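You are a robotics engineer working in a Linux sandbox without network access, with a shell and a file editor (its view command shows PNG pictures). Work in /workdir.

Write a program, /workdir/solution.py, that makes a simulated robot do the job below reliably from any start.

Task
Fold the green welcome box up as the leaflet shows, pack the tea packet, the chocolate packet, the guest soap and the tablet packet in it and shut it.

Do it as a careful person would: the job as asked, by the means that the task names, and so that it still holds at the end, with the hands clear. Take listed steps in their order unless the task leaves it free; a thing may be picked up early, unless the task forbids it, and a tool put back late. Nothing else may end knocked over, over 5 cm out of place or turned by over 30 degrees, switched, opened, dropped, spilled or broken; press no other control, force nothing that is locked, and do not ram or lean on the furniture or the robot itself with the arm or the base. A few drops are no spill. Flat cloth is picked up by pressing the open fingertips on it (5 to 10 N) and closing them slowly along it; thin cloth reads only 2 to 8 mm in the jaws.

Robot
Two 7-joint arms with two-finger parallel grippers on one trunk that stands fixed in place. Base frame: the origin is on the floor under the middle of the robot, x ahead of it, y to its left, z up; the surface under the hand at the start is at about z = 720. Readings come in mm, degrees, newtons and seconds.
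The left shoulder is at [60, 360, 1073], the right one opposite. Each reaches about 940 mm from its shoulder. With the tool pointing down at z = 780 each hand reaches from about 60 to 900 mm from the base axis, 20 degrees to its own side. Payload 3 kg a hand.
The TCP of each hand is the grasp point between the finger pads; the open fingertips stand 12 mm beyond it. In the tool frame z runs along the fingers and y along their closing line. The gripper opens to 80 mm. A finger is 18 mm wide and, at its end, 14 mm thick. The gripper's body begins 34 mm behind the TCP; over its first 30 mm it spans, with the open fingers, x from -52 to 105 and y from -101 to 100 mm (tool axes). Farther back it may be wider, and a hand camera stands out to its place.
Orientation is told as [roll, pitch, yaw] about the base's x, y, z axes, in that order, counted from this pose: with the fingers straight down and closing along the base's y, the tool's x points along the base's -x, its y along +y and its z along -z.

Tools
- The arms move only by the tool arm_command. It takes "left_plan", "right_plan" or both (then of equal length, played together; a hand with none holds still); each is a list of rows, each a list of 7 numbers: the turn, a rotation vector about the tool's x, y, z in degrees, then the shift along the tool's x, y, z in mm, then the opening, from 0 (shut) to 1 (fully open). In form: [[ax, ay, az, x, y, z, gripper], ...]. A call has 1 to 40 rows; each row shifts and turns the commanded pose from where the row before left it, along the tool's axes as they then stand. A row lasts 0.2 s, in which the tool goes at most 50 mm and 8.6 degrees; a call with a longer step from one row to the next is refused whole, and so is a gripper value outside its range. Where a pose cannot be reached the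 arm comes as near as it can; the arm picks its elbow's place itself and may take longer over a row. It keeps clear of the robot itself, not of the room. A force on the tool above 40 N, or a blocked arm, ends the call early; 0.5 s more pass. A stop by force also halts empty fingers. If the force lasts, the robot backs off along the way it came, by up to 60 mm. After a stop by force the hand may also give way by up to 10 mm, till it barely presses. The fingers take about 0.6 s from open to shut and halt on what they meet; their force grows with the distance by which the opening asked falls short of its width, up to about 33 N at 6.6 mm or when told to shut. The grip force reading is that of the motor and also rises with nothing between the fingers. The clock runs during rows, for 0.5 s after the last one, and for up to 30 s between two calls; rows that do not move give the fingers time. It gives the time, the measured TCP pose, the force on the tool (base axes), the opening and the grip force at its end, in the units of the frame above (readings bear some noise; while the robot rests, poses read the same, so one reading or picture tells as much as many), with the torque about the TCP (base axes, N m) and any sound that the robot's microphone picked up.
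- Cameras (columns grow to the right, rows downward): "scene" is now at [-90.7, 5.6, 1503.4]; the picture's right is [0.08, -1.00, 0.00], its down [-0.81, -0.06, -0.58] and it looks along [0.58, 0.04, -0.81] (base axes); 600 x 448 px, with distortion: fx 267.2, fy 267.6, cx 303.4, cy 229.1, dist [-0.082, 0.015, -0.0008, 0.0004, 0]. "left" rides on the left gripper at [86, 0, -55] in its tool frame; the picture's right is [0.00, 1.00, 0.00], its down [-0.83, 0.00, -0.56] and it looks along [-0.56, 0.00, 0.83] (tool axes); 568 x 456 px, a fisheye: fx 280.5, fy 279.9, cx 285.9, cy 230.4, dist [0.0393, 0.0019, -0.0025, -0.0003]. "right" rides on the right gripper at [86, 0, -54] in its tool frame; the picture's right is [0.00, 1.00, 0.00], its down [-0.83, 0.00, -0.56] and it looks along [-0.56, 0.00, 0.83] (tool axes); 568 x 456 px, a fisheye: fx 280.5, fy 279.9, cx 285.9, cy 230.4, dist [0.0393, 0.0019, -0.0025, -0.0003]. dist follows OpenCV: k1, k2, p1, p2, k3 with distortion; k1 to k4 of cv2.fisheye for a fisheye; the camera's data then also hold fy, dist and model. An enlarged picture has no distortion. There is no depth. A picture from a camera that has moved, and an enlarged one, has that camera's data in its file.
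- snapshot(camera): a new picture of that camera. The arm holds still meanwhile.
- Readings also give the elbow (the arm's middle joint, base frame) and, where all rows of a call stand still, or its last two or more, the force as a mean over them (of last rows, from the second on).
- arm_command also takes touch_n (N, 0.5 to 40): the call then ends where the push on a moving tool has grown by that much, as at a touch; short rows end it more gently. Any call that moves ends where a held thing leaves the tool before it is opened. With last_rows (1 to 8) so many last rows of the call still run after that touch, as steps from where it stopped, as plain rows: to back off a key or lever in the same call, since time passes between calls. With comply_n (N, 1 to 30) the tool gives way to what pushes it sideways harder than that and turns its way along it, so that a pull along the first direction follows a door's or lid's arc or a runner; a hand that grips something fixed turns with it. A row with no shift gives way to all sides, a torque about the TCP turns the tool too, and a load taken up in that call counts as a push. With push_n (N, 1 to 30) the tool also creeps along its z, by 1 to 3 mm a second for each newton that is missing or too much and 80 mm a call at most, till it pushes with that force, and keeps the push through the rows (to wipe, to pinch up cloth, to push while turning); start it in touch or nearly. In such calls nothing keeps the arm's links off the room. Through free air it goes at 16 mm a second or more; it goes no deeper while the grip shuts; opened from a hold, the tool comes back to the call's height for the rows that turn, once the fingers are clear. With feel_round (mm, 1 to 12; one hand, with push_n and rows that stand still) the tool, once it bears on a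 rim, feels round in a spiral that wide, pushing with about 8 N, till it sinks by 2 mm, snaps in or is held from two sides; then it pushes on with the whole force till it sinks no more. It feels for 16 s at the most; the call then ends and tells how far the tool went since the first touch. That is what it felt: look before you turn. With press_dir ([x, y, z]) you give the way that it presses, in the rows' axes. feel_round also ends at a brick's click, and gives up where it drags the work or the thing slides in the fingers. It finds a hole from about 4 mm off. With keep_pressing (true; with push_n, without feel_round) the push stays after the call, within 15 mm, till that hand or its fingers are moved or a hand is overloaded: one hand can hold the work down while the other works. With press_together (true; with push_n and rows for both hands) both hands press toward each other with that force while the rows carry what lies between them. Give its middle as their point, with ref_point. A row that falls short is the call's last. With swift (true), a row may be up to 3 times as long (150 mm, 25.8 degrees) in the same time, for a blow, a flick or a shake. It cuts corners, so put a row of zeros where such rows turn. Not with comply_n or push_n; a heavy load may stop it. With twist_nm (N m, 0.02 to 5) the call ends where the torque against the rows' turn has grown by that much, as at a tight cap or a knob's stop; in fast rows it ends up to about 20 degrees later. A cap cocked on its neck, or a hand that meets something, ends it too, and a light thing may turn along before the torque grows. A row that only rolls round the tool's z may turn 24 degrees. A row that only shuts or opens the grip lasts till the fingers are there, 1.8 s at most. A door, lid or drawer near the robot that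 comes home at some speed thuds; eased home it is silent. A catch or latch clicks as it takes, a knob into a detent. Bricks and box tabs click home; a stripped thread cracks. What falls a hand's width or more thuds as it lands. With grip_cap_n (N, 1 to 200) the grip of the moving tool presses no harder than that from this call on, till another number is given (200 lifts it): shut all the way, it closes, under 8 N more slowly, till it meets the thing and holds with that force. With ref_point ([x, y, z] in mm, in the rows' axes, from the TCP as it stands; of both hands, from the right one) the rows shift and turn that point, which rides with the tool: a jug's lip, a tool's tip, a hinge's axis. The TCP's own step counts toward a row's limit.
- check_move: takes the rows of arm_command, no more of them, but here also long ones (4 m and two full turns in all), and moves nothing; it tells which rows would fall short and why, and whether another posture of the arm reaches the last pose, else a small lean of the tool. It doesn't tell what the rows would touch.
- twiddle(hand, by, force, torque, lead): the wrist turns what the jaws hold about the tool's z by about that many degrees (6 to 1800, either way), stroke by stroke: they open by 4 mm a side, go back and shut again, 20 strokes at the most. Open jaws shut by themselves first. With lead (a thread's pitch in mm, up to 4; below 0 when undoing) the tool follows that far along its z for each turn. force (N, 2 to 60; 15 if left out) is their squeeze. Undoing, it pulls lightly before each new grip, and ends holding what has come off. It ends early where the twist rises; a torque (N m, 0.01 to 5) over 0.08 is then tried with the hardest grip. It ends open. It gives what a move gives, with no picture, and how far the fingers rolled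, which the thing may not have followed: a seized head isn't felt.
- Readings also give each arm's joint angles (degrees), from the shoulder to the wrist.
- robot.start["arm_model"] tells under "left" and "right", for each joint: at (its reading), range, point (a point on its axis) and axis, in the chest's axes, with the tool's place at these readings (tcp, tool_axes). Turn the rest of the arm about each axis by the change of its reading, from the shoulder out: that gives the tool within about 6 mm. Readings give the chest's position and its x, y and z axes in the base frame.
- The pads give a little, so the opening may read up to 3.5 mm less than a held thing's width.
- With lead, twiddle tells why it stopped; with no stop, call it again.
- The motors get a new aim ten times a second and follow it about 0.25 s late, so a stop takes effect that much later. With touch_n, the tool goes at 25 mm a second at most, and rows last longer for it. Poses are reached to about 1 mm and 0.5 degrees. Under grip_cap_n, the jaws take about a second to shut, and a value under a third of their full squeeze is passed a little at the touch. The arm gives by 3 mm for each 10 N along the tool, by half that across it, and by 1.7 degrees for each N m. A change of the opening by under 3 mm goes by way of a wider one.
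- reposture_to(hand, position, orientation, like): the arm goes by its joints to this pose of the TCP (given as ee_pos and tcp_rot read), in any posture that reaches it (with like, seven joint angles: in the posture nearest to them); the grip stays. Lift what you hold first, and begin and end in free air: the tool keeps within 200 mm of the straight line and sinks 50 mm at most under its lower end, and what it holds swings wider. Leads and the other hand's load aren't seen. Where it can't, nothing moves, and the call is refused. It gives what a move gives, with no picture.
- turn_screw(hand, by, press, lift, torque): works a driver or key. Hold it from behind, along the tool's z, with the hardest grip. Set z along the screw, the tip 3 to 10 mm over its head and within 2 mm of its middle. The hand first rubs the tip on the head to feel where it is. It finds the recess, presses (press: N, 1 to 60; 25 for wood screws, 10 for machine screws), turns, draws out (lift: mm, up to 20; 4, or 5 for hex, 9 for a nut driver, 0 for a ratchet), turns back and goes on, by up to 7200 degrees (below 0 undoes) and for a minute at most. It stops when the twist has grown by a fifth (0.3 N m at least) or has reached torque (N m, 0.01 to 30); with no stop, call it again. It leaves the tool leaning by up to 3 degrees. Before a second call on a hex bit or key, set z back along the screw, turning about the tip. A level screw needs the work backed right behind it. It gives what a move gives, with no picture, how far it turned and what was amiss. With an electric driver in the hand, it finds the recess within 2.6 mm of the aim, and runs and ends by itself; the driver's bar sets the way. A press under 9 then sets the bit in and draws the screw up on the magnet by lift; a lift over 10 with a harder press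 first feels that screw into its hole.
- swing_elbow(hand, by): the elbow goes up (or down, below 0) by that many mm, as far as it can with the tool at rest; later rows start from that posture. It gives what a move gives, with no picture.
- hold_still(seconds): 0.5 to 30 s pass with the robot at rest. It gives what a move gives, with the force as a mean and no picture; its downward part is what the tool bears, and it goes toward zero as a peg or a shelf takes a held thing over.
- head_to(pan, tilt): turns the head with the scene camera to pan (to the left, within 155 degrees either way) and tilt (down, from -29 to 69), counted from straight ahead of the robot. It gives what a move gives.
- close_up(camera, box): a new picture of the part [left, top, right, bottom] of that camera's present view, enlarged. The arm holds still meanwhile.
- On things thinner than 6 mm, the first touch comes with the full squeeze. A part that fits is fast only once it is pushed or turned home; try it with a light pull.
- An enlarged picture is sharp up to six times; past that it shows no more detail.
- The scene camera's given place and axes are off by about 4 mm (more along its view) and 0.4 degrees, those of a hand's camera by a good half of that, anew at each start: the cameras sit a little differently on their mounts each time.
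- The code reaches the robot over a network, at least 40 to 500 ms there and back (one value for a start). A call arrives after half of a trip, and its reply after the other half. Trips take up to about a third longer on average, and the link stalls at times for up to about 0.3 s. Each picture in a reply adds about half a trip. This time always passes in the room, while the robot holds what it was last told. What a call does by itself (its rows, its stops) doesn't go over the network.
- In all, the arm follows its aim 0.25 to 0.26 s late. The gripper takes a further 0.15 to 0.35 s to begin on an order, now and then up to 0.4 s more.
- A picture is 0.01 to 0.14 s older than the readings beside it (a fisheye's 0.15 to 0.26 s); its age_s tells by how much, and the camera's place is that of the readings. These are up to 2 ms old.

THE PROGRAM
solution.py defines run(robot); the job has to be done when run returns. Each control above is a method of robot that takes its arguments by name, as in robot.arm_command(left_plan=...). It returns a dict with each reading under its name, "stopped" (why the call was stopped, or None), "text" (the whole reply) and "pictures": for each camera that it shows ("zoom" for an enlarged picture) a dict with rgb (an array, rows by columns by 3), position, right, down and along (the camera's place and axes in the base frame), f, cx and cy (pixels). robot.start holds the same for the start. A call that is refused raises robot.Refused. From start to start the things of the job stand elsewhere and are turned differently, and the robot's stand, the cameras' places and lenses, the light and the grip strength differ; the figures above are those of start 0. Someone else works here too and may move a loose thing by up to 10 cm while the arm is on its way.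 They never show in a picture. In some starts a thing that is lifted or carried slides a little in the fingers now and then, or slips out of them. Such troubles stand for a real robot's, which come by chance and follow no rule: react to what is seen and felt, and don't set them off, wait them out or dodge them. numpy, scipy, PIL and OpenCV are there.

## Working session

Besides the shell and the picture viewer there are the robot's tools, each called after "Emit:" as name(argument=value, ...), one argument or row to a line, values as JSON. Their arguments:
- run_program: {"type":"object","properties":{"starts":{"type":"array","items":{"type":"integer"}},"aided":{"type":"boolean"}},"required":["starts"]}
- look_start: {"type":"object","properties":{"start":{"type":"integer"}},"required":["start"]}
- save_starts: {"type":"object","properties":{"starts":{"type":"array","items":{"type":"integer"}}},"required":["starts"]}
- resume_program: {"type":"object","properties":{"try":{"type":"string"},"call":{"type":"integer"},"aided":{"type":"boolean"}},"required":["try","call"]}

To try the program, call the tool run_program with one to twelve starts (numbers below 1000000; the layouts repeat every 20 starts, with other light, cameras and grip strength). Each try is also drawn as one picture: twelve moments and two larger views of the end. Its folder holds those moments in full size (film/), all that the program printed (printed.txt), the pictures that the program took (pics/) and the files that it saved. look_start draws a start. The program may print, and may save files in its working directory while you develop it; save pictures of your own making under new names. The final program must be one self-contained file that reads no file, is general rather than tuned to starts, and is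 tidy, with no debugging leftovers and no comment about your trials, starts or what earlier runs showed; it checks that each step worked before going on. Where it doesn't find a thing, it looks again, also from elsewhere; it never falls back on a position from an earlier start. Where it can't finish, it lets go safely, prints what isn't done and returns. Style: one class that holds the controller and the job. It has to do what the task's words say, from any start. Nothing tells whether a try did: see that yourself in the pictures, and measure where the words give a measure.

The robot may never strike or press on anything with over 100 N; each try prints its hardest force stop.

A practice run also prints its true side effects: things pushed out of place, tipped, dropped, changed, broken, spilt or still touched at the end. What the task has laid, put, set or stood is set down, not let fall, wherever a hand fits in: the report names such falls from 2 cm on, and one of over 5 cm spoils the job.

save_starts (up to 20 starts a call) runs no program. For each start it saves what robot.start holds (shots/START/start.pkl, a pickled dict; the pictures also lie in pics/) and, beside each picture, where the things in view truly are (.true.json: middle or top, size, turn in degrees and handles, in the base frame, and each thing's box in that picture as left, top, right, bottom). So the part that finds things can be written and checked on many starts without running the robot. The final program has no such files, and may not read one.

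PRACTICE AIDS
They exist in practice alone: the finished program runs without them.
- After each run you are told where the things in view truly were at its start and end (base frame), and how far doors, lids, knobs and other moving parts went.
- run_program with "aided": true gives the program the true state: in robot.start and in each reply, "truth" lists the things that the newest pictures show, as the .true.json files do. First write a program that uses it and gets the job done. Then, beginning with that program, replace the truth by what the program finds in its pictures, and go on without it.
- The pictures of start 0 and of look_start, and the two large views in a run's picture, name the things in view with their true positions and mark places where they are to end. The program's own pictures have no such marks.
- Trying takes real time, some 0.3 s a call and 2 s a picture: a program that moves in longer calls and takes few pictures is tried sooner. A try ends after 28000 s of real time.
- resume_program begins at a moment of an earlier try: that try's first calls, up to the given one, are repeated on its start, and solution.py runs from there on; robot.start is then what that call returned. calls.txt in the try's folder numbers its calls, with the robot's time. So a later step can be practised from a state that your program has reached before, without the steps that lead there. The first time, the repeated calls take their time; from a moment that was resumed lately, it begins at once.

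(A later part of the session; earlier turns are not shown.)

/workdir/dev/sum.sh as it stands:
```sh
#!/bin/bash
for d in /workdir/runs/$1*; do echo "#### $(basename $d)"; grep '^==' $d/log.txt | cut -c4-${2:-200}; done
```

```bash
cd /workdir/dev; ls; wc -l src/*.py; cat mk3.sh; cat mk2.sh; cat sm.sh; cat lg.sh
```

```text
arm0.py
cat.py
common.py
dry.py
e1.py
e10.py
e11.py
e12.py
e13.py
e14.py
e15.py
e16.py
e17.py
e18.py
e19.py
e2.py
e20.py
e21.py
e22.py
e23.py
e24.py
e25.py
e26.py
e27.py
e28.py
e29.py
e3.py
e30.py
e31.py
e32.py
e33.py
e34.py
e35.py
e36.py
e37.py
e38.py
e39.py
e4.py
e40.py
e41.py
e42.py
e43.py
e44.py
e45.py
e46.py
e47.py
e5.py
e6.py
e7.py
e8.py
e9.py
ed.py
geo.py
geom.py
kin.py
last.sh
lg.sh
lib.py
map.py
mk.sh
mk2.sh
mk3.sh
ov.py
pk.py
poses.npy
rect.npy
rect.py
sheet.py
sm.sh
src
steps.py
sum.sh
t1.py
t10.py
t11.py
t12.py
t13.py
t14.py
t15.py
t16.py
t17.py
t18.py
t19.py
t2.py
t20.py
t21.py
t22.py
t23.py
t3.py
t4.py
t5.py
t6.py
t7.py
t8.py
t9.py
vt.py
x1.py
x2.py
x3.py
x_base.py
  176 src/a_head.py
  145 src/b_pictures.py
  242 src/c_motion.py
  185 src/d_sight.py
  124 src/e_room.py
  116 src/f_packets.py
  255 src/g_walls.py
  121 src/h_lid.py
   93 src/i_job.py
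 1457 total
#!/bin/bash
# mk3.sh [stop step] [run call]
cd /workdir/dev; : > /tmp/opt.py
[ -n "$1" ] && echo "STOP = '$1'" >> /tmp/opt.py
[ -n "$2" ] && echo "STATE = '$(cat ../runs/$2/state_$3.txt)'" >> /tmp/opt.py
./mk2.sh x3.py /tmp/opt.py
#!/bin/bash
cd /workdir/dev; cat src/*.py > /tmp/core.py
if [ $# -gt 0 ]; then cat /tmp/core.py arm0.py x_base.py "$@" > ../solution.py; else cp /tmp/core.py ../solution.py; fi
python3 -m py_compile ../solution.py && python3 -m pyflakes ../solution.py 2>/dev/null | head
#!/bin/bash
/workdir/dev/sum.sh $1 300 | grep -v "packets\|head error" | sed 's/ real [0-9]* clicks 0//; s/ real [0-9]*//; s/\[ */[/g; s/  */ /g; s/RuntimeError: //; s/the force on the tool passed its limit/F/; s/(the readings.*//; s/^STEP //; s/ call / #/' | awk '/ #[0-9]/{printf "%s |",$0; next} {print}' | cut -c1-${2:-230}
#!/bin/bash
# lg.sh run from to [width]
awk -v a=$2 -v b=$3 '$1+0>=a && $1+0<=b' /workdir/runs/$1/log.txt | grep -v "\.park\|^[0-9]* t[0-9.]* park" | sed 's/; the commanded pose now lies on//; s/ (\(left\|right\) hand)//; s/ hand out of reach, approached as far as the arm can//; s/\[ */[/g; s/  */ /g; s/\. / /g; s/\.\]/]/g; s/-0 /0 /g; s/-0\]/0]/g; s/ t[0-9.]* [a-z_]*\./ /; s/,t0)/)/' | cut -c1-${4:-150}
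```

```bash
cd /workdir/dev; cat src/a_head.py src/b_pictures.py src/c_motion.py
```

```text
"""Folds the green welcome box from its flat blank, packs the four packets and shuts it.

Lengths are in mm and angles in degrees. The box frame has its origin on the table under the
middle of the bottom panel, u toward the lid, v to the left and z up. A side is +1 (left) or -1
(right): hand poses are written for the left hand and mirrored for the right one. A pose is
(position, axes, finger gap), and None leaves that part as it is.
"""
from collections import Counter
from functools import partial
from itertools import permutations

import cv2
import numpy as np
from scipy.ndimage import maximum_filter1d
from scipy.optimize import nnls
from scipy.spatial.transform import Rotation

LEFT, RIGHT = 1, -1
HAND = {LEFT: "left", RIGHT: "right"}
TABLE = 720.0
UP = np.array([0.0, 0.0, 1.0])
FINGERS_DOWN = np.diag([-1.0, 1.0, -1.0])
STAY = (None, None, None)
TIP = (0, 0, 12)
HAND_CAMERA = (86, 0, -55)
SURE_MATCH = 0.6
TRIES = 5
STANDING = 55  # the least bend of a wall that counts as folded up
FOLDING_X = 465.0  # both arms reach every side of the box here
REST = {side: np.array([470.0, 290.0 * side, 1010.0]) for side in HAND}
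ELBOW_LIMIT = -430.0  # there is a wall on the robot's right

# Joint angles near which the arm has room for each kind of work.
POSTURES = {
    "plain": (10, -15, -5, 149, 0, 45, 10),
    "bottom hold": (-13, 62, 56, 119, -48, 52, -108),
    "side hold": (19, 14, 5, 147, 58, 20, -122),
    "front edge": (22, 13, 18, 148, 16, 14, -65),
    "front push": (56, 24, 3, 154, -14, 2, 74),
    "flap edge": (56, 14, -21, 120, 6, 48, 31),
    "ears": (50, 22, -36, 142, 79, 47, -132),
    "side edge": (-24, 8, 37, 152, -14, 22, -64),
    "pinch": (22, 13, 18, 148, 16, 14, -65),
    "inward pinch": (2, 13, 39, 153, 29, 10, 102),
    "leaning pinch": (-11, 18, 50, 150, 39, 6, -92),
    "lid push": (20, 15, 10, 130, 0, 40, 20),
    "roll": (-23, 25, 36, 149, 41, 8, -31),
    "wing": (24, 20, -13, 135, 85, 62, 30),
    "flap": (24, 8, -13, 137, 81, 61, 41),
    "lid clamp": (30, 14, -18, 138, 88, 56, 34),
    "backstop": (-13, 50, 48, 99, -8, 64, -142),
    "tuck": (66, 8, -14, 144, 55, 7, 13),
}

# Ways to pinch the front wall: where along it (v), the hand's outward lean and its yaw.
GRIPS = {"pinch": (45, 10, -90), "leaning pinch": (62, 22, -90), "inward pinch": (73, 15, 90)}

# The way of a fingertip round the ears: (u, v, z) and the hand's lean (back, out, yaw).
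BACK_EAR = [(76, 190, 45, 0, 35, -75), (76, 136, 30, 0, 35, -75), (52, 140, 28, 0, 30, -74),
            (38, 136, 31, 0, 29, -67), (26, 126, 32, 0, 27, -56), (18, 113, 32, 0, 23, -44),
            (15, 97, 32, -1, 20, -32), (17, 82, 32, -4, 17, -20), (25, 66, 35, -8, 20, -8)]
BETWEEN_EARS = [(26, 150, 50, 0, 27, -56), (10, 180, 110, 0, 27, -30), (-85, 180, 90, -18, 30, 20)]
FRONT_EAR = [(-85, 175, 50, -18, 30, 20), (-82, 131, 28, -18, 30, 20), (-63, 130, 32, -15, 30, 18),
             (-51, 125, 34, -11, 30, 16), (-41, 116, 37, -7, 30, 13), (-31, 105, 38, -3, 30, 5),
             (-20, 93, 38, 0, 30, 0), (-19, 80, 38, 0, 30, 0), (-26, 67, 36, 0, 30, 0)]
AFTER_EARS = [(-22, 120, 42, 0, 30, 0), (-22, 150, 110, 0, 20, 0)]

# The way of a fingertip behind a wing: the wing's bend, the distance from its crease, the hand's turn.
WING = [(-25, 40, 0), (0, 36, 0), (20, 36, 0), (40, 36, 4), (60, 36, 10), (80, 36, 16), (100, 36, 22),
        (110, 37, 26), (120, 28, 28), (134, 28, 28)]

# name: (length, width, height), in the order of packing.
PACKETS = {
    "tea packet": (70, 50, 22),
    "chocolate packet": (80, 42, 17),
    "guest soap": (62, 40, 19),
    "tablet packet": (78, 34, 18),
}

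# The colour of each packet as a range of (hue, saturation, value); the soap has none.
TINTS = {
    "tea packet": ((18, 150, 50), (32, 255, 255)),
    "chocolate packet": ((150, 110, 30), (184, 255, 255)),
    "tablet packet": ((88, 110, 30), (103, 255, 255)),
}

# The panels of the blank: parent, hinge (u for the middle ones, v for those at the sides) and
# outline (the left half for the middle ones).
MIDDLE_PANELS = {
    "bottom": (None, 0, [(-56.5, 98.3), (56.5, 98.3)]),
    "front": ("bottom", -56.5, [(-104, 0), (-107, 8), (-114.9, 11), (-114.9, 95), (-56.5, 95)]),
    "back": ("bottom", 56.5, [(56.5, 95), (115.5, 95)]),
    "lid": ("back", 115.5, [(115.5, 87), (225, 87)]),
    "flap": ("lid", 225, [(225, 81), (255, 81), (266, 78), (274, 70), (277, 59)]),
}
SIDE_PANELS = {
    "front ear": ("front", 95, [(-59.5, 95), (-59.5, 146), (-98, 146), (-112, 122), (-112, 95)]),
    "back ear": ("back", 95, [(59.5, 95), (59.5, 146), (98, 146), (112, 122), (112, 95)]),
    "wing": ("lid", 87, [(118, 87), (122, 100), (130, 111), (145, 124), (163, 135), (199, 135), (217, 87)]),
    "outer": ("bottom", 98.3, [(-56.5, 98.3), (-56.5, 157.4), (56.5, 157.4), (56.5, 98.3)]),
    "top": ("outer", 157.4, [(-52.5, 157.4), (-52.5, 164.2), (52.5, 164.2), (52.5, 157.4)]),
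    "inner": ("top", 164.2, [(-52.5, 164.2), (-50.5, 219.2), (50.5, 219.2), (52.5, 164.2)]),
}

# What is not green on a panel: height over it, outline and how much green is left there.
LID_PRINT = [(-2, [(162, -33), (139, 13), (162, 33)], 0), (-2, [(170, -58), (170, 58), (186, 58), (186, -58)], 0.5)]
CONTENTS = [(40, [(-42, -58), (-42, 58), (36, 58), (36, -58)], 0.3)]

# The hull of the flat blank, and the point about which it turns in the least room.
BLANK_HULL = np.array([(-115, -146), (-55, -224), (55, -224), (277, -81),
                       (277, 81), (55, 224), (-55, 224), (-115, 146)], float)
BLANK_MIDDLE = np.array([56.0, 0.0])
FRICTION_RADIUS = 140.0

# Where a fingertip can push the flat blank: a point of its edge and the edge's inward normals.
PUSH_POINTS = [(np.array([u, v * side]), np.array(normals) * (1, side)) for side in HAND for u, v, normals in (
    (56.5, 145.5, [(-1, 0), (0, -1)]), (-56.5, 145.5, [(1, 0), (0, -1)]), (-114.9, 85, [(1, 0)]),
    (180, 135, [(0, -1)]), (245, 81, [(0, -1)]), (277.4, 45, [(-1, 0)]))]


def sin(angle):
    return np.sin(np.radians(angle))


def cos(angle):
    return np.cos(np.radians(angle))


def vec(*values):
    return np.array(values, float)


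def spin(axes, *angles):
    """The product of turns about the named axes, taken from left to right."""
    result = np.eye(3)
    for axis, angle in zip(axes, angles):
        i, j = {"x": (1, 2), "y": (2, 0), "z": (0, 1)}[axis]
        factor = np.eye(3)
        factor[[i, i, j, j], [i, j, i, j]] = cos(angle), -sin(angle), sin(angle), cos(angle)
        result = result @ factor
    return result


def lean(back=0, out=0, yaw=0):
    """A hand turned by yaw whose wrist leans toward the lid (back) and to its own side (out)."""
    return spin("yxz", back, -out, yaw)


def steps(start, end, size):
    """Values from just after start up to end, no more than size apart."""
    return np.linspace(start, end, int(np.ceil(abs(end - start) / size)) + 1)[1:]


def wrap(angle, period=360):
    return (angle + period / 2) % period - period / 2


def chain(lengths, bends):
    """The far end (outward, upward) and the slope of panels hinged one after the other."""
    slopes = np.cumsum(bends)
    return np.dot(lengths, cos(slopes)), np.dot(lengths, sin(slopes)), slopes[-1]


def placed(points, place):
    """Points of a thing's own plane, on the table where the thing lies at (x, y, yaw)."""
    return np.asarray(points, float) @ spin("z", place[2])[:2, :2].T + place[:2]


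def rectangle(half_length, half_width):
    return np.array([(-1, -1), (1, -1), (1, 1), (-1, 1)]) * vec(half_length, half_width)


def overlap(first, second):
    """Whether two convex outlines share some area."""
    return cv2.intersectConvexConvex(np.float32(first), np.float32(second))[0] > 1


def list_panels():
    """All panels, parents first: parent, hinge axis and offset, outline and which edges are cut."""
    panels = {}
    for name, (parent, hinge, half) in MIDDLE_PANELS.items():
        panels[name] = parent, 0, hinge, np.vstack([half, np.array(half[::-1]) * (1, -1)])
    for side in HAND:
        for name, (parent, hinge, outline) in SIDE_PANELS.items():
            parent = (parent, side) if parent in SIDE_PANELS else parent
            panels[name, side] = parent, 1, hinge * side, np.array(outline) * (1, side)
    for name, (parent, axis, hinge, outline) in panels.items():
        cut = np.ones(len(outline), bool)
        for other, (other_parent, other_axis, other_hinge, *_) in panels.items():
            if name in (other, other_parent) and other_parent:
                on_hinge = outline[:, other_axis] == other_hinge
                cut &= ~(on_hinge & np.roll(on_hinge, -1))
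        panels[name] = parent, axis, hinge, outline, cut
    return panels


PANELS = list_panels()
CREASES = list(PANELS)[1:]


def project(picture, points):
    """The pixels at which a picture without distortion shows these points."""
    local = (points - picture["position"]) @ np.transpose([picture[axis] for axis in ("right", "down", "along")])
    return local[..., :2] / np.maximum(local[..., 2:], 1) * picture["f"] + (picture["cx"], picture["cy"])


def corrected(picture, error):
    """The picture with its camera shifted by error[:3] and turned by error[3:] about the folding place."""
    turn, pivot = spin("xyz", *error[3:]), vec(FOLDING_X, 0, TABLE)
    return dict(picture, position=pivot + error[:3] + turn @ (picture["position"] - pivot),
                **{axis: turn @ picture[axis] for axis in ("right", "down", "along")})


def overhead(picture, place, reach, height=0, cell=2):
    """The picture redrawn as a map of a level square about a place, and the (x, y) of its cells."""
    ticks = np.arange(-reach, reach + 1, cell)
    spots = placed(np.dstack(np.meshgrid(ticks, ticks, indexing="ij")), place)
    pixels = project(picture, np.dstack([spots, np.full(spots.shape[:2], TABLE + height)]))
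    return cv2.remap(picture["rgb"], np.float32(pixels), None, cv2.INTER_LINEAR, None, cv2.BORDER_REPLICATE), spots


def greenness(rgb):
    red, green, blue = np.float32(rgb).transpose(2, 0, 1)
    return np.clip(np.minimum((green - red) / (green + red + 12) / 0.1 - 0.2,
                              (green - blue) / (green + blue + 12) / 0.06 + 0.5), 0, 1)


def tinted(rgb, name):
    hsv = cv2.cvtColor(rgb, cv2.COLOR_RGB2HSV)
    hsv[..., 0][hsv[..., 0] < 5] += 180
    return np.float32(cv2.inRange(hsv, *TINTS[name]) > 0)


def panel_frames(place, bends):
    """For each panel, the turn and the shift that take its flat outline into the base frame."""
    frames = {None: (spin("z", place[2]), vec(*place[:2], TABLE + 1.5))}
    for name, (parent, axis, hinge, _, _) in PANELS.items():
        turn = spin("yx"[axis], bends.get(name, 0) * np.sign(hinge) * (-1, 1)[axis])
        pivot = np.eye(3)[axis] * hinge
        above, origin = frames[parent]
        frames[name] = above @ turn, above @ (pivot - turn @ pivot) + origin
    return frames


def draw_box(picture, place, bends, packed=False, zoom=2):
    """How green each pixel of the picture would be with the box at this place and bent like this."""
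    frames = panel_frames(place, bends)
    layers = []
    for name, (_, _, _, outline, cut) in PANELS.items():
        turn, origin = frames[name]
        facing = np.sign((picture["position"] - origin) @ turn[:, 2])
        middle = outline @ turn[:, :2].T + origin
        near, far = middle + 1.5 * facing * turn[:, 2], middle - 1.5 * facing * turn[:, 2]
        edges = np.stack([near, far, np.roll(far, -1, 0), np.roll(near, -1, 0)], 1)
        shapes = [(edges[~cut], 1), (edges[cut], 0.15), (near[None], 1)]
        marks = LID_PRINT if name == "lid" else CONTENTS if name == "bottom" and packed else []
        shapes += [(np.array([[(u, v, height) for u, v in mark]]) @ turn.T + origin, green)
                   for height, mark, green in marks if height * facing > 0]
        layers.append((((near - picture["position"]) @ picture["along"]).min(), shapes))
    canvas = np.zeros(np.int32(zoom * np.array(picture["rgb"].shape[:2])), np.uint8)
    for _, shapes in sorted(layers, key=lambda layer: -layer[0]):
        for polygons, green in shapes:
            pixels = np.rint(((project(picture, polygons) + 0.5) * zoom - 0.5) * 16).astype(np.int32)
            cv2.fillPoly(canvas, list(pixels), int(255 * green), shift=4)
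    return canvas


def mismatch(picture, drawing, scale):
    """The difference between a drawing and the picture's green, blurred to a scale."""
    size = picture["green"].shape[1] // scale, picture["green"].shape[0] // scale
    drawn, seen, counts = (cv2.resize(image, size, interpolation=cv2.INTER_AREA)
                           for image in (drawing, picture["green"], picture["counts"]))
    return cv2.GaussianBlur((drawn / np.float32(255) - seen) * counts, (0, 0), 1).ravel() * scale ** 1.5


def fit(residual, start, nudges, stiffness=0.0, scales=(8, 4, 2)):
    """Gauss-Newton from coarse to fine; stiffness holds each value toward its start."""
    values = np.array(start, float)
    springs = np.diag(np.broadcast_to(stiffness, values.shape) ** 2)
    for scale in scales:
        for _ in range(5):
            now = residual(values, scale)
            slopes = np.array([residual(values + nudge, scale) - residual(values - nudge, scale)
                               for nudge in np.diag(nudges) * scale / 2]) / (np.array(nudges)[:, None] * scale)
            change = -np.linalg.lstsq(slopes @ slopes.T + springs, slopes @ now + springs @ (values - start))[0]
            change /= max(1, np.abs(change / nudges).max() / scale / 4)
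            values = min((values + share * change for share in (0, 0.4, 1, 2)),
                         key=lambda trial: np.sum(residual(trial, scale) ** 2) + (trial - start) @ springs @ (trial - start))
            if np.abs(change / nudges).max() < 0.1 * scale:
                break
    return values


def match_packet(picture, name, spot, reach, allowed=lambda spots: 1):
    """The score and the place of the best match for a packet within reach of a spot of the table."""
    length, width, height = PACKETS[name]
    best = 0, None
    for yaw in range(0, 180, 4):
        score = 1
        for level in (0, height):
            view, spots = overhead(picture, vec(*spot[:2], yaw), reach + 50, level)
            colours = cv2.GaussianBlur(np.log(np.float32(view) + 20), (0, 0), 0.6)
            toward_camera = placed(picture["position"][:2] - spots, vec(0, 0, -yaw))
            for axis, (apart, long) in enumerate(((length, width), (width, length))):
                contrast = np.minimum(np.linalg.norm(np.gradient(colours, axis=axis), axis=2) / 0.12, 1)
                line = cv2.blur(contrast, (long // 2, 1)[::1 - 2 * axis]) + 0.01
                low, high = np.roll(line, apart // 4, axis), np.roll(line, apart // 4 - apart // 2, axis)
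                score *= low * high if level else 0.2 + 0.8 * np.where(toward_camera[..., axis] < 0, low, high)
        top, around = (width // 2, length // 2), (width // 2 + 12, length // 2 + 12)
        shares = {other: cv2.blur(tinted(view, other), around if other == name else top) for other in TINTS}
        if name in TINTS:
            own = np.minimum(shares.pop(name) / 0.06, 1)
        else:
            own = cv2.blur(view[..., 1], top) > 0.65 * np.median(view[..., 1])
        foreign = sum(shares.values()) + cv2.blur(greenness(view), top) / 3
        score = (score ** 0.2 * own * np.maximum(1 - 4 * foreign, 0) * allowed(spots))[25:-25, 25:-25]
        row, column = np.unravel_index(score.argmax(), score.shape)
        if score[row, column] > best[0]:
            best = score[row, column], vec(*spots[row + 25, column + 25], yaw)
    return best



class BoxPacker:
    """The controller of both arms and the job of folding, packing and shutting the box."""

    def __init__(self, robot):
        self.robot = robot
        self.reading = robot.start
        self.arms = {side: robot.start["arm_model"][HAND[side]] for side in HAND}
        self.aim = {}
        self.pressing = set()
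        self.clicks = 0
        for side in HAND:
            self.aim[side] = (*self.measured(side), min(80.0, self.gap(side)))
        self.staging = dict(REST)  # where each arm took its posture
        self.arrival_gap = dict.fromkeys(HAND, 80.0)
        self.carried = None  # the side whose hand holds a packet
        self.place = None  # the box's (x, y, yaw)
        self.bends = dict.fromkeys(CREASES, 0.0)
        self.packets = {}  # the (x, y, yaw) of each packet on the table
        self.locked = set()  # the sides whose inner wall is home
        self.cleared = False
        self.packed = []
        self.stacks = {side: [] for side in HAND}
        self.table_edge = None
        self.leaflet = None  # a point of its foot and the direction away from the robot
        self.head_view = None
        self.head_error = np.zeros(6)
        self.other_green = None  # a head picture and what is green in it besides the box

    # ---- Moving the arms

    def measured(self, side):
        roll, pitch, yaw = self.reading[HAND[side] + "_tcp_rot"]
        return vec(*self.reading[HAND[side] + "_ee_pos"]), spin("zyx", yaw, pitch, roll) @ FINGERS_DOWN

    def gap(self, side):
        return self.reading[HAND[side] + "_grip_width"]

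    def force(self, side):
        return vec(*self.reading[HAND[side] + "_force"])

    def sync(self, side):
        """Takes the measured pose as the one from which the next move starts."""
        self.aim[side] = (*self.measured(side), self.aim[side][2])

    def move_both(self, paths, step=40, turn=8, **options):
        """Takes each hand through its list of poses; tells whether a touch or a slip ended it."""
        tracks = {side: [self.aim[side]] for side in paths}
        for poses in zip(*paths.values()):
            legs, count = {}, 1
            for side, pose in zip(paths, poses):
                start = tracks[side][-1]
                end = [old if new is None else new for old, new in zip(start, pose)]
                twist = Rotation.from_matrix(start[1].T @ end[1]).as_rotvec()
                legs[side] = start, end, twist
                rows = max(np.linalg.norm(end[0] - start[0]) / step, np.degrees(np.linalg.norm(twist)) / turn)
                count = max(count, int(np.ceil(rows - 1e-6)))
            for side, (start, end, twist) in legs.items():
                tracks[side] += [(start[0] + t * (end[0] - start[0]),
                                  start[1] @ Rotation.from_rotvec(t * twist).as_matrix(),
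                                  start[2] + t * (end[2] - start[2])) for t in steps(0, count, 1) / count]
        self.pressing -= set(paths)
        for first in range(0, len(next(iter(tracks.values()))) - 1, 40):
            plans = {}
            for side, track in tracks.items():
                part = track[first:first + 41]
                plans[HAND[side] + "_plan"] = [
                    np.r_[Rotation.from_matrix(a[1].T @ b[1]).as_rotvec(degrees=True),
                          a[1].T @ (b[0] - a[0]), np.clip(b[2] / 80, 0, 1)].tolist()
                    for a, b in zip(part, part[1:])]
            self.reading = self.robot.arm_command(**plans, **options)
            self.clicks += self.reading["text"].count("click")
            stop = self.reading["stopped"]
            if "out of reach" in self.reading["text"]:
                raise RuntimeError("the arm cannot get there")
            for side, track in tracks.items():
                self.aim[side] = track[first:first + 41][-1]
                if stop or "push_n" in options:
                    self.sync(side)
            if stop and "touch_n" not in options and "left the tool" not in stop:
                raise RuntimeError(stop)
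            if stop:
                return True
        return False

    def move(self, side, path, **options):
        return self.move_both({side: path}, **options)

    def shift(self, side, offset, **options):
        return self.move(side, [(self.aim[side][0] + offset, None, None)], **options)

    def grip(self, side, gap, **options):
        self.move(side, [(None, None, gap)], **options)

    def settle(self, side, pose, **options):
        """Moves to a pose and takes out the error that is left."""
        self.move(side, [pose, STAY], **options)
        self.sync(side)
        self.move(side, [pose, STAY], **options)

    def wait(self, seconds):
        self.reading = self.robot.hold_still(seconds=seconds)

    def push(self, side, path, newtons, direction, **options):
        """Follows a path while pushing along a direction of the base frame."""
        along = self.aim[side][1].T @ direction
        self.move(side, path, push_n=float(newtons), press_dir=along.tolist(), **options)

    def press(self, side, newtons, forward=0, path=(STAY,) * 3, **options):
        """Presses down, and toward the lid by forward, and keeps pressing."""
        self.sync(side)
        wanted = self.axes() @ vec(forward, 0, -newtons)
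        fingers = self.aim[side][1][:, 2]
        direction = wanted + (wanted @ fingers) * fingers  # the arm gives twice as much along the fingers
        direction /= np.linalg.norm(direction)
        self.push(side, path, wanted @ direction, direction, keep_pressing=True, **options)
        self.pressing.add(side)

    def ease(self, side):
        """Takes a kept push away gently."""
        if side in self.pressing:
            self.push(side, [STAY] * 3, 3, -UP)

    def joint_pose(self, side, joints):
        """The tool's position, axes and Jacobian, and the elbow, at these joint angles (radians)."""
        model = self.arms[side]
        chest = vec(*self.reading["chest position"])
        axes, points = np.array(model["axis"]), np.array(model["point"]) + chest
        turns = Rotation.from_rotvec(axes * (joints - np.radians(model["at"]))[:, None]).as_matrix()
        turned, moved = np.eye(3), np.zeros(3)
        for i, point in enumerate(points.copy()):
            axes[i], points[i] = turned @ axes[i], turned @ point + moved
            moved = moved + turned @ (point - turns[i] @ point)
            turned = turned @ turns[i]
        tool = turned @ (model["tcp"] + chest) + moved
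        jacobian = np.vstack([np.cross(axes, tool - points).T / 300, axes.T])
        return tool, turned @ np.transpose(model["tool_axes"]), jacobian, points[3]

    def joints_for(self, side, position, axes, joints, rounds=6):
        """The joint angles near the given ones that put the tool at this pose."""
        for _ in range(rounds):
            now, now_axes, jacobian, _ = self.joint_pose(side, joints)
            error = np.r_[(position - now) / 300, Rotation.from_matrix(axes @ now_axes.T).as_rotvec()]
            if np.abs(error).max() < 1e-4:
                break
            change = jacobian.T @ np.linalg.solve(jacobian @ jacobian.T + 1e-4 * np.eye(6), error)
            joints = joints + change * min(1, 0.3 / np.abs(change).max())
            joints = np.clip(joints, *np.radians(self.arms[side]["range"]).T)
        return joints

    def reposture(self, side, position, axes, joints):
        angles = Rotation.from_matrix(axes @ FINGERS_DOWN).as_euler("xyz", degrees=True)
        self.reading = self.robot.reposture_to(hand=HAND[side], position=position.tolist(),
                                               orientation=angles.tolist(), like=np.degrees(joints).tolist())
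        self.sync(side)
        if self.reading["stopped"]:
            raise RuntimeError(self.reading["stopped"])

    def park(self, *sides, rest=None):
        """Takes hands up and aside into the plain posture, out of the head camera's view of the box."""
        for side in sides:
            self.ease(side)
            self.sync(side)
            now, goal = self.aim[side][0], REST[side] if rest is None else rest
            if np.linalg.norm(now - goal) > 10:
                if now[2] < REST[side][2] - 10:
                    self.move(side, [(vec(*now[:2], max(now[2], 880)), None, None), (self.staging[side], None, None)],
                              step=49)
                self.reposture(side, goal, FINGERS_DOWN, np.radians(POSTURES["plain"]))
                self.staging[side] = REST[side]

    def reach(self, side, pose, posture):
        """Changes the arm's posture high up and aside, then comes down to a pose from above."""
        self.park(side)
        position, axes, gap = pose
        above = vec(*position[:2], max(position[2], 880))
        aside = vec(np.clip(above[0], 420, 560), side * np.clip(side * above[1] + 50, 190, 260), REST[side][2])
        joints = self.joints_for(side, position, axes, np.radians(POSTURES[posture]), rounds=40)
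        for point in np.linspace(position, above, 16):
            joints = self.joints_for(side, point, axes, joints)
        for point in np.linspace(above, aside, 30):
            staging = vec(*point[:2], aside[2])
            joints = self.joints_for(side, staging, axes, joints)
            if self.joint_pose(side, joints)[3][1] < ELBOW_LIMIT:
                break
        self.arrival_gap[side], self.staging[side] = gap, staging
        self.reposture(side, staging, axes, joints)
        self.move(side, [(above, axes, gap), pose], step=49)

    def withdraw(self, side, gap=None, distance=70):
        """Opens the fingers to a gap, if one is given, and draws the hand back along them."""
        self.ease(side)
        if gap is not None:
            self.grip(side, gap, grip_cap_n=200)
        self.sync(side)
        self.shift(side, -distance * self.aim[side][1][:, 2], step=15)

    def let_go(self):
        """Sets down what is carried and gets both hands off whatever they touch."""
        for side in sorted(HAND, key=lambda side: side in self.pressing):
            for _ in range(3):
                try:
                    self.sync(side)
                    height = self.aim[side][0][2] - TABLE
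                    if self.carried == side and self.gap(side) > 20:
                        self.shift(side, (14 - height) * UP, step=4, touch_n=2)
                    if height < 240:
                        self.withdraw(side, self.arrival_gap[side])
                    self.park(side)
                    break
                except (RuntimeError, self.robot.Refused):
                    self.pressing.discard(side)
        self.carried = None

    def axes(self):
        return spin("z", self.place[2])

    def on_table(self, point):
        """A point of the box frame in the base frame."""
        return vec(*self.place[:2], TABLE) + self.axes() @ point

    def toward(self, side, direction):
        """A direction of the box frame, mirrored to a side, in the base frame."""
        return self.axes() @ (direction * vec(1, side, 1))

    def pose(self, side, point, turn, gap, part=TIP):
        """The pose that puts a part of the hand (tool axes) at a point of the box frame."""
        mirror = np.diag([1.0, side, 1.0])
        axes = self.axes() @ mirror @ turn @ mirror @ FINGERS_DOWN
        return self.on_table(mirror @ point) - axes @ mirror @ part, axes, gap

    def part_at(self, side, part=TIP):
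        """Where in the box frame, mirrored to the left side, a part of the hand is."""
        mirror = np.diag([1.0, side, 1.0])
        position, axes = self.measured(side)
        return mirror @ self.axes().T @ (position + axes @ mirror @ part - self.on_table(np.zeros(3)))

    @staticmethod
    def upright(spot, height, yaw, gap):
        """The pose with the fingers straight down and their tips this high over a spot of the table."""
        return vec(spot[0], spot[1], TABLE + height + 12), spin("z", yaw) @ FINGERS_DOWN, gap
```

```bash
cd /workdir/dev; cat src/d_sight.py src/e_room.py
```

```text
    # ---- Looking

    def close_up(self, camera, box):
        picture = self.robot.close_up(camera=camera, box=[int(edge) for edge in box])["pictures"]["zoom"]
        green = greenness(picture["rgb"])
        return dict(picture, green=green, counts=np.ones_like(green))

    def head_look(self, spot, half_width):
        """An enlarged head picture about a spot of the table, with the leaflet's green left out."""
        middle = project(self.head_view, vec(*spot, TABLE))
        half = vec(half_width, 0.75 * half_width)
        middle = np.clip(middle, half, self.head_view["rgb"].shape[1::-1] - half)
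        picture = self.close_up("scene", np.r_[middle - half, middle + half])
        if self.other_green:
            earlier, mask = self.other_green
            rows, columns = np.indices(picture["green"].shape)
            rays = np.dstack([columns - picture["cx"], rows - picture["cy"], np.full(rows.shape, picture["f"])])
            points = picture["position"] + rays @ [picture[axis] for axis in ("right", "down", "along")]
            picture["counts"] -= cv2.remap(mask, np.float32(project(earlier, points)), None, cv2.INTER_NEAREST)
        return corrected(picture, self.head_error)

    def raise_hands(self):
        """Takes both hands out of the head camera's view of the whole table."""
        for side in HAND:
            self.park(side, rest=vec(430, 350 * side, 1130))

    def misfit(self, picture, place, bends, scale=4):
        return np.sum(mismatch(picture, draw_box(picture, place, bends, bool(self.packed), 1), scale) ** 2)

    def guess_place(self, picture, bends, turns):
        """The best of the places, turned by these angles, that centre the box on the largest green patch."""
        view, spots = overhead(picture, vec(*self.place[:2], 0), 420, cell=4)
        _, labels, stats, _ = cv2.connectedComponentsWithStats(np.uint8(cv2.blur(greenness(view), (3, 3)) > 0.5))
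        if len(stats) < 2:
            raise RuntimeError("the box is not in view")
        seen = spots[labels == 1 + stats[1:, cv2.CC_STAT_AREA].argmax()].mean(0)
        places = [self.place]
        for turn in turns:
            place = self.place + (0, 0, turn)
            drawn, _ = overhead(dict(picture, rgb=draw_box(picture, place, bends, zoom=1)),
                                vec(*self.place[:2], 0), 420, cell=4)
            places.append(place + np.r_[seen - spots[drawn > 0].mean(0), 0])
        return min(places, key=lambda place: self.misfit(picture, place, bends, 8))

    @staticmethod
    def fit_blank(picture, place):
        return fit(lambda values, scale: mismatch(picture, draw_box(picture, values, {}), scale), place, (1, 1, 0.3))

    def fit_box(self, picture, bends, moved):
        """The place and the bends, near the given ones, that best explain the picture."""
        place = self.guess_place(picture, bends, range(-60, 61, 10))
        for name in moved:
            bends = min(({**bends, name: angle} for angle in (bends[name], *range(0, 131, 10))),
                        key=lambda bends: self.misfit(picture, place, bends))
        names = [name for name in CREASES if not self.fixed(name)]

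        def split(values):
            return values[:3], {**bends, **dict(zip(names, np.maximum(values[3:], -4)))}

        def residual(values, scale):
            return mismatch(picture, draw_box(picture, *split(values), bool(self.packed)), scale)

        return split(fit(residual, np.r_[place, [bends[name] for name in names]],
                         [1, 1, 0.3] + [1.5] * len(names), [0, 0, 0] + [0.8] * len(names)))

    def look_at_box(self, expected=None):
        """Measures the box's place and bends, both for a step that has worked and for one that has not."""
        self.park(LEFT, RIGHT)
        expected = expected or {}
        guesses = [(self.bends, ())] + [({**self.bends, **expected}, moved) for moved in ((), expected) if expected]
        for _ in range(3):
            picture, before = self.head_look(self.place[:2] + (90, 0), 105), self.place
            self.place, self.bends = min((self.fit_box(picture, *guess) for guess in guesses),
                                         key=lambda found: self.misfit(picture, *found, 2))
            if np.linalg.norm(self.place[:2] - before[:2]) < 25:
                break
        self.place[2] = wrap(self.place[2])

    def fixed(self, crease):
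        """Whether a locked side wall holds this crease square."""
        if crease in ("front", "back"):
            return len(self.locked) == 2
        return isinstance(crease, tuple) and crease[0] != "wing" and crease[1] in self.locked

    def calibrate(self):
        """Takes the head camera's mounting error from two opposite hand-camera views of the blank."""
        for _ in range(4):
            middle = placed(BLANK_MIDDLE, self.place)
            before = self.fit_blank(self.head_look(middle, 100), self.place)
            views = []
            for yaws in ((50,), (-40, -130)):
                turns = [spin("zy", yaw, 15) @ FINGERS_DOWN for yaw in yaws]
                self.move(LEFT, [(vec(*middle, 1120) - axes @ HAND_CAMERA, axes, 80) for axes in turns] + [STAY],
                          step=49)
                views.append(self.fit_blank(self.close_up("left", (110, 20, 460, 285)), before))
            self.raise_hands()
            picture, place = self.head_look(middle, 100), np.mean(views, 0)
            self.place = self.fit_blank(picture, self.guess_place(picture, {}, range(-60, 61, 10)))
            if np.abs(self.place - before).max() < 2 and np.abs(views[0] - views[1]).max() < 20:
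                self.place = place
                self.head_error = fit(
                    lambda error, scale: mismatch(picture, draw_box(corrected(picture, error), place, {}), scale),
                    np.zeros(6), (1, 1, 1, 0.3, 0.3, 0.3), (0, 0, 0, 5, 5, 5))
                return
        raise RuntimeError("the cameras do not agree on where the blank lies")

    def find_table_edge(self, picture):
        """Finds where the bright table top ends toward the robot."""
        view, spots = overhead(picture, vec(260, 0, 0), 260)
        brightness = np.percentile(view[60:200, :, 1], 75, axis=1)
        dark = np.flatnonzero(brightness[:-10] < 0.7 * brightness[10:])
        if not len(dark):
            raise RuntimeError("the table's edge is not in view")
        self.table_edge = spots[60 + dark[-1], 0, 0] + 3

    def find_leaflet(self, picture):
        """Finds the leaflet's foot, which runs just below its drawing of the box from above."""
        view, spots = overhead(picture, vec(700, -50, 0), 450, cell=3)
        _, labels, stats, _ = cv2.connectedComponentsWithStats(np.uint8(cv2.blur(greenness(view), (3, 3)) > 0.5))
        patches = [spots[labels == label] for label, area in enumerate(stats[:, cv2.CC_STAT_AREA]) if 500 < area < 4000]
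        lowest = sorted(patches, key=lambda patch: patch[:, 0].min())[:2]
        if len(lowest) < 2:
            raise RuntimeError("the leaflet is not in view")
        edges = []
        for yaw in range(-30, 31):
            view, spots = overhead(picture, vec(*max(lowest, key=len).mean(0), yaw), 100, cell=1)
            rise = np.diff(greenness(view[:100, 50:150]).mean(1))
            edges.append((np.sum(rise ** 2), yaw, spots[rise.argmax(), 100]))
        _, yaw, edge = max(edges, key=lambda edge: edge[0])
        self.leaflet = placed((-19, 103), vec(*edge, yaw)), vec(cos(yaw), sin(yaw))

    def open_table(self, spots):
        """Which of these spots are on the table, not under the leaflet and not taken by a known thing."""
        foot, away = self.leaflet
        free = ((spots - foot) @ away < -15) | (np.abs((spots - foot) @ (-away[1], away[0])) > 240)
        for place in self.packets.values():
            free &= np.linalg.norm(spots - place[:2], axis=2) > 36
        if self.locked:
            free &= (np.abs(spots - self.place[:2]) > (75, 110)).any(2)
        return free & (spots[..., 0] > self.table_edge) & (spots[..., 0] < 900) & (np.abs(spots[..., 1]) < 600)

    def head_views(self):
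        """Pictures of both halves of the table, each with its middle and its reach."""
        self.raise_hands()
        for side in HAND:
            yield self.head_look((560, 290 * side), 110), vec(580, 290 * side), 310

    def hand_views(self):
        """The same from the hands' cameras, which also see behind the box."""
        axes = spin("y", 15) @ FINGERS_DOWN
        for side in HAND:
            for spot in (vec(450, 330 * side), vec(660, 330 * side), vec(660, 100 * side)):
                self.move(side, [(vec(spot[0] - 130, spot[1], 1150) - axes @ HAND_CAMERA, axes, 80), STAY], step=49)
                yield self.close_up(HAND[side], (110, 20, 460, 285)), spot, 200
            self.park(side)

    def find_packets(self):
        """Finds the packets that are not yet in the box, the coloured ones first."""
        wanted = sorted((name for name in PACKETS if name not in self.packed), key=lambda name: name not in TINTS)
        self.packets = {}
        for views in (self.head_views, self.hand_views):
            pictures = list(views())
            for name in (name for name in wanted if name not in self.packets):
                score, place = max((match_packet(picture, name, spot, reach, self.open_table)
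                                    for picture, spot, reach in pictures), key=lambda match: match[0])
                if score > SURE_MATCH:
                    self.packets[name] = place
            if len(self.packets) == len(wanted):
                return

    def survey(self):
        """Finds the blank, the table's edge and the leaflet."""
        self.raise_hands()
        self.reading = self.robot.head_to(pan=0, tilt=52)
        self.head_view = self.robot.snapshot(camera="scene")["pictures"]["scene"]
        self.other_green, self.head_error = None, np.zeros(6)
        wide = self.head_look((500, 0), 170)
        self.place = vec(FOLDING_X, 0, 0)
        self.place = self.fit_blank(wide, self.guess_place(wide, {}, range(0, 360, 10)))
        blank = cv2.dilate(draw_box(wide, self.place, {}, zoom=1), np.ones((9, 9))) > 0
        self.other_green = wide, cv2.dilate(np.float32((wide["green"] > 0.3) & ~blank), np.ones((5, 5)))
        self.calibrate()
        self.find_table_edge(corrected(wide, self.head_error))
        self.find_leaflet(corrected(wide, self.head_error))

    # ---- Making room

    def leaflet_room(self, points):
        """How far the nearest of these points of the table lies in front of the leaflet."""
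        foot, away = self.leaflet
        return ((foot - points) @ away).min()

    def flap_limit(self):
        """How far ahead the box may lie if a hand is to reach behind its flat flap."""
        foot, away = self.leaflet
        return min(420, *((foot - vec(325, v)) @ away / away[0] for v in (-120, 80)))

    def starting_place(self):
        """Where the blank leaves room for a finger at its front edge, and behind its flap if it can."""
        return vec(max(self.flap_limit() - 12, self.table_edge + 138), 0, 0)

    def slide_path(self, goal):
        """The places of the flat blank on its way to the goal, clear of the leaflet."""
        start = vec(*self.place[:2], wrap(self.place[2]))
        first, last = placed(BLANK_MIDDLE, start), placed(BLANK_MIDDLE, goal)
        count = int(max(np.linalg.norm(last - first) / 12, abs(goal[2] - start[2]) / 3)) + 3
        path = [start]
        for t in steps(0, count, 1) / count:
            yaw = start[2] + t * (goal[2] - start[2])
            middle = first + t * (last - first)
            place = vec(*placed(-BLANK_MIDDLE, vec(*middle, yaw)), yaw)
            wanted = min(15, 150 * t + self.leaflet_room(placed(BLANK_HULL, start)))
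            place[:2] -= self.leaflet[1] * max(0, wanted - self.leaflet_room(placed(BLANK_HULL, place)))
            path.append(place)
        return path

    @staticmethod
    def finger_beside(push_point, place, clearance):
        """The spot of the shut fingertips beside a push point of a blank that lies at this place."""
        point, normals = push_point
        in_room = placed(normals, vec(0, 0, place[2]))
        return placed(point, place) - (np.abs(in_room) @ (9, 14) + clearance) @ in_room

    def pushable(self, pair, path):
        """How many steps of a path the left and the right fingertips can drive from two push points."""
        wrenches = []
        for point, normals in pair:
            arm = (point - BLANK_MIDDLE) / FRICTION_RADIUS
            for x, y in np.vstack([placed(normals, vec(0, 0, slant)) for slant in (-11, 11)]):
                wrenches.append((x, y, arm[0] * y - arm[1] * x, 0.06))  # the last term rules out squeezing
        for count, (now, then) in enumerate(zip(path, path[1:])):
            slide = placed(placed(BLANK_MIDDLE, then) - placed(BLANK_MIDDLE, now), vec(0, 0, -now[2]))
            twist = vec(*slide, FRICTION_RADIUS * np.radians(then[2] - now[2]))
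            if nnls(np.transpose(wrenches), np.r_[twist, 0])[1] > 0.13 * np.linalg.norm(twist):
                return count
            for place in (now, then):
                left, right = spots = np.array([self.finger_beside(point, place, 0) for point in pair])
                if (left[1] - right[1] < 130 or np.linalg.norm(left - right) < 270 or left[1] < -20 or right[1] > 60
                        or spots[:, 0].min() < max(240, self.table_edge + 8) or self.leaflet_room(spots) < 40):
                    return count
        return len(path) - 1

    def best_stroke(self):
        """The push points and the path that bring the blank nearest to its starting place."""
        goal = self.starting_place()
        yaw = wrap(self.place[2])
        middle, wanted = placed(BLANK_MIDDLE, self.place), placed(BLANK_MIDDLE, goal)
        strokes = []
        for end in (goal, vec(*placed(-BLANK_MIDDLE, vec(*middle, 0)), 0),
                    vec(*placed(-BLANK_MIDDLE, vec(*wanted, yaw)), yaw)):
            path = self.slide_path(end)
            for pair in permutations(PUSH_POINTS, 2):
                part = path[:self.pushable(pair, path) + 1]
                left_over = np.hypot(np.linalg.norm(placed(BLANK_MIDDLE, part[-1]) - wanted),
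                                     FRICTION_RADIUS * np.radians(part[-1][2]))
                strokes.append((left_over - 2 * sum(len(normals) for _, normals in pair) * (len(part) > 1), pair, part))
        return min(strokes, key=lambda stroke: stroke[0])[1:]

    def slide_blank(self):
        """Pushes the flat blank by its edges, with the shut fingertips just over the table."""
        pair, path = self.best_stroke()
        if len(path) < 2:
            raise RuntimeError("no way to push the blank")
        points = dict(zip((LEFT, RIGHT), pair))
        heights = {}

        def beside(side, place, clearance, height):
            return self.upright(self.finger_beside(points[side], place, clearance), height, 0, 0)

        self.arrival_gap = dict.fromkeys(HAND, 0)
        self.move_both({side: [beside(side, path[0], 6, 160), beside(side, path[0], 6, 14), STAY] for side in HAND})
        for side in HAND:
            self.sync(side)
            self.move(side, [beside(side, path[0], 6, 5)], step=5)
            self.shift(side, -9 * UP, step=0.8, touch_n=1.5)
            heights[side] = self.measured(side)[0][2] - 12 - TABLE + 1
        if max(heights.values()) < 3:
            for first in range(0, len(path), 4):
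                self.move_both({side: [beside(side, place, 2.5, heights[side]) for place in path[first:first + 4]]
                                for side in HAND}, step=3.5)
                self.place = path[first:first + 4][-1]
                for side in HAND:
                    self.sync(side)
        self.move_both({side: [beside(side, self.place, 5, 4), beside(side, self.place, 5, 60)] for side in HAND})

    def footprint(self, name, place, margin_along=0, margin_across=0):
        length, width, _ = PACKETS[name]
        return placed(rectangle(length / 2 + margin_along, width / 2 + margin_across), place)

    def in_the_way(self, name, place):
        """Whether a packet lying there would be met by the blank or by the hands that fold it."""
        outline = self.footprint(name, place, 20, 20)
        return abs(place[1]) < 305 or any(overlap(outline, placed(BLANK_HULL, blank))
                                          for blank in self.slide_path(self.starting_place())[::3])

    def free_spot(self, name):
        """The nearest place aside where a packet can lie and be picked up again."""
        now = self.packets[name]
        side = LEFT if now[1] > 0 else RIGHT
        spots = [vec(x, y * side, 0) for y in (335, 370, 405) for x in np.arange(self.table_edge + 90, 740, 15)]
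        for spot in sorted(spots, key=lambda spot: np.linalg.norm(spot[:2] - now[:2])):
            crowded = any(overlap(self.footprint(name, spot, 15, 35), self.footprint(other, place))
                          or overlap(self.footprint(name, spot), self.footprint(other, place, 15, 35))
                          for other, place in self.packets.items() if other != name)
            by_leaflet = side == RIGHT and self.leaflet_room(spot[None, :2]) < 120
            if not crowded and not by_leaflet and not self.in_the_way(name, spot):
                return spot
        raise RuntimeError(f"no free place for the {name}")
```

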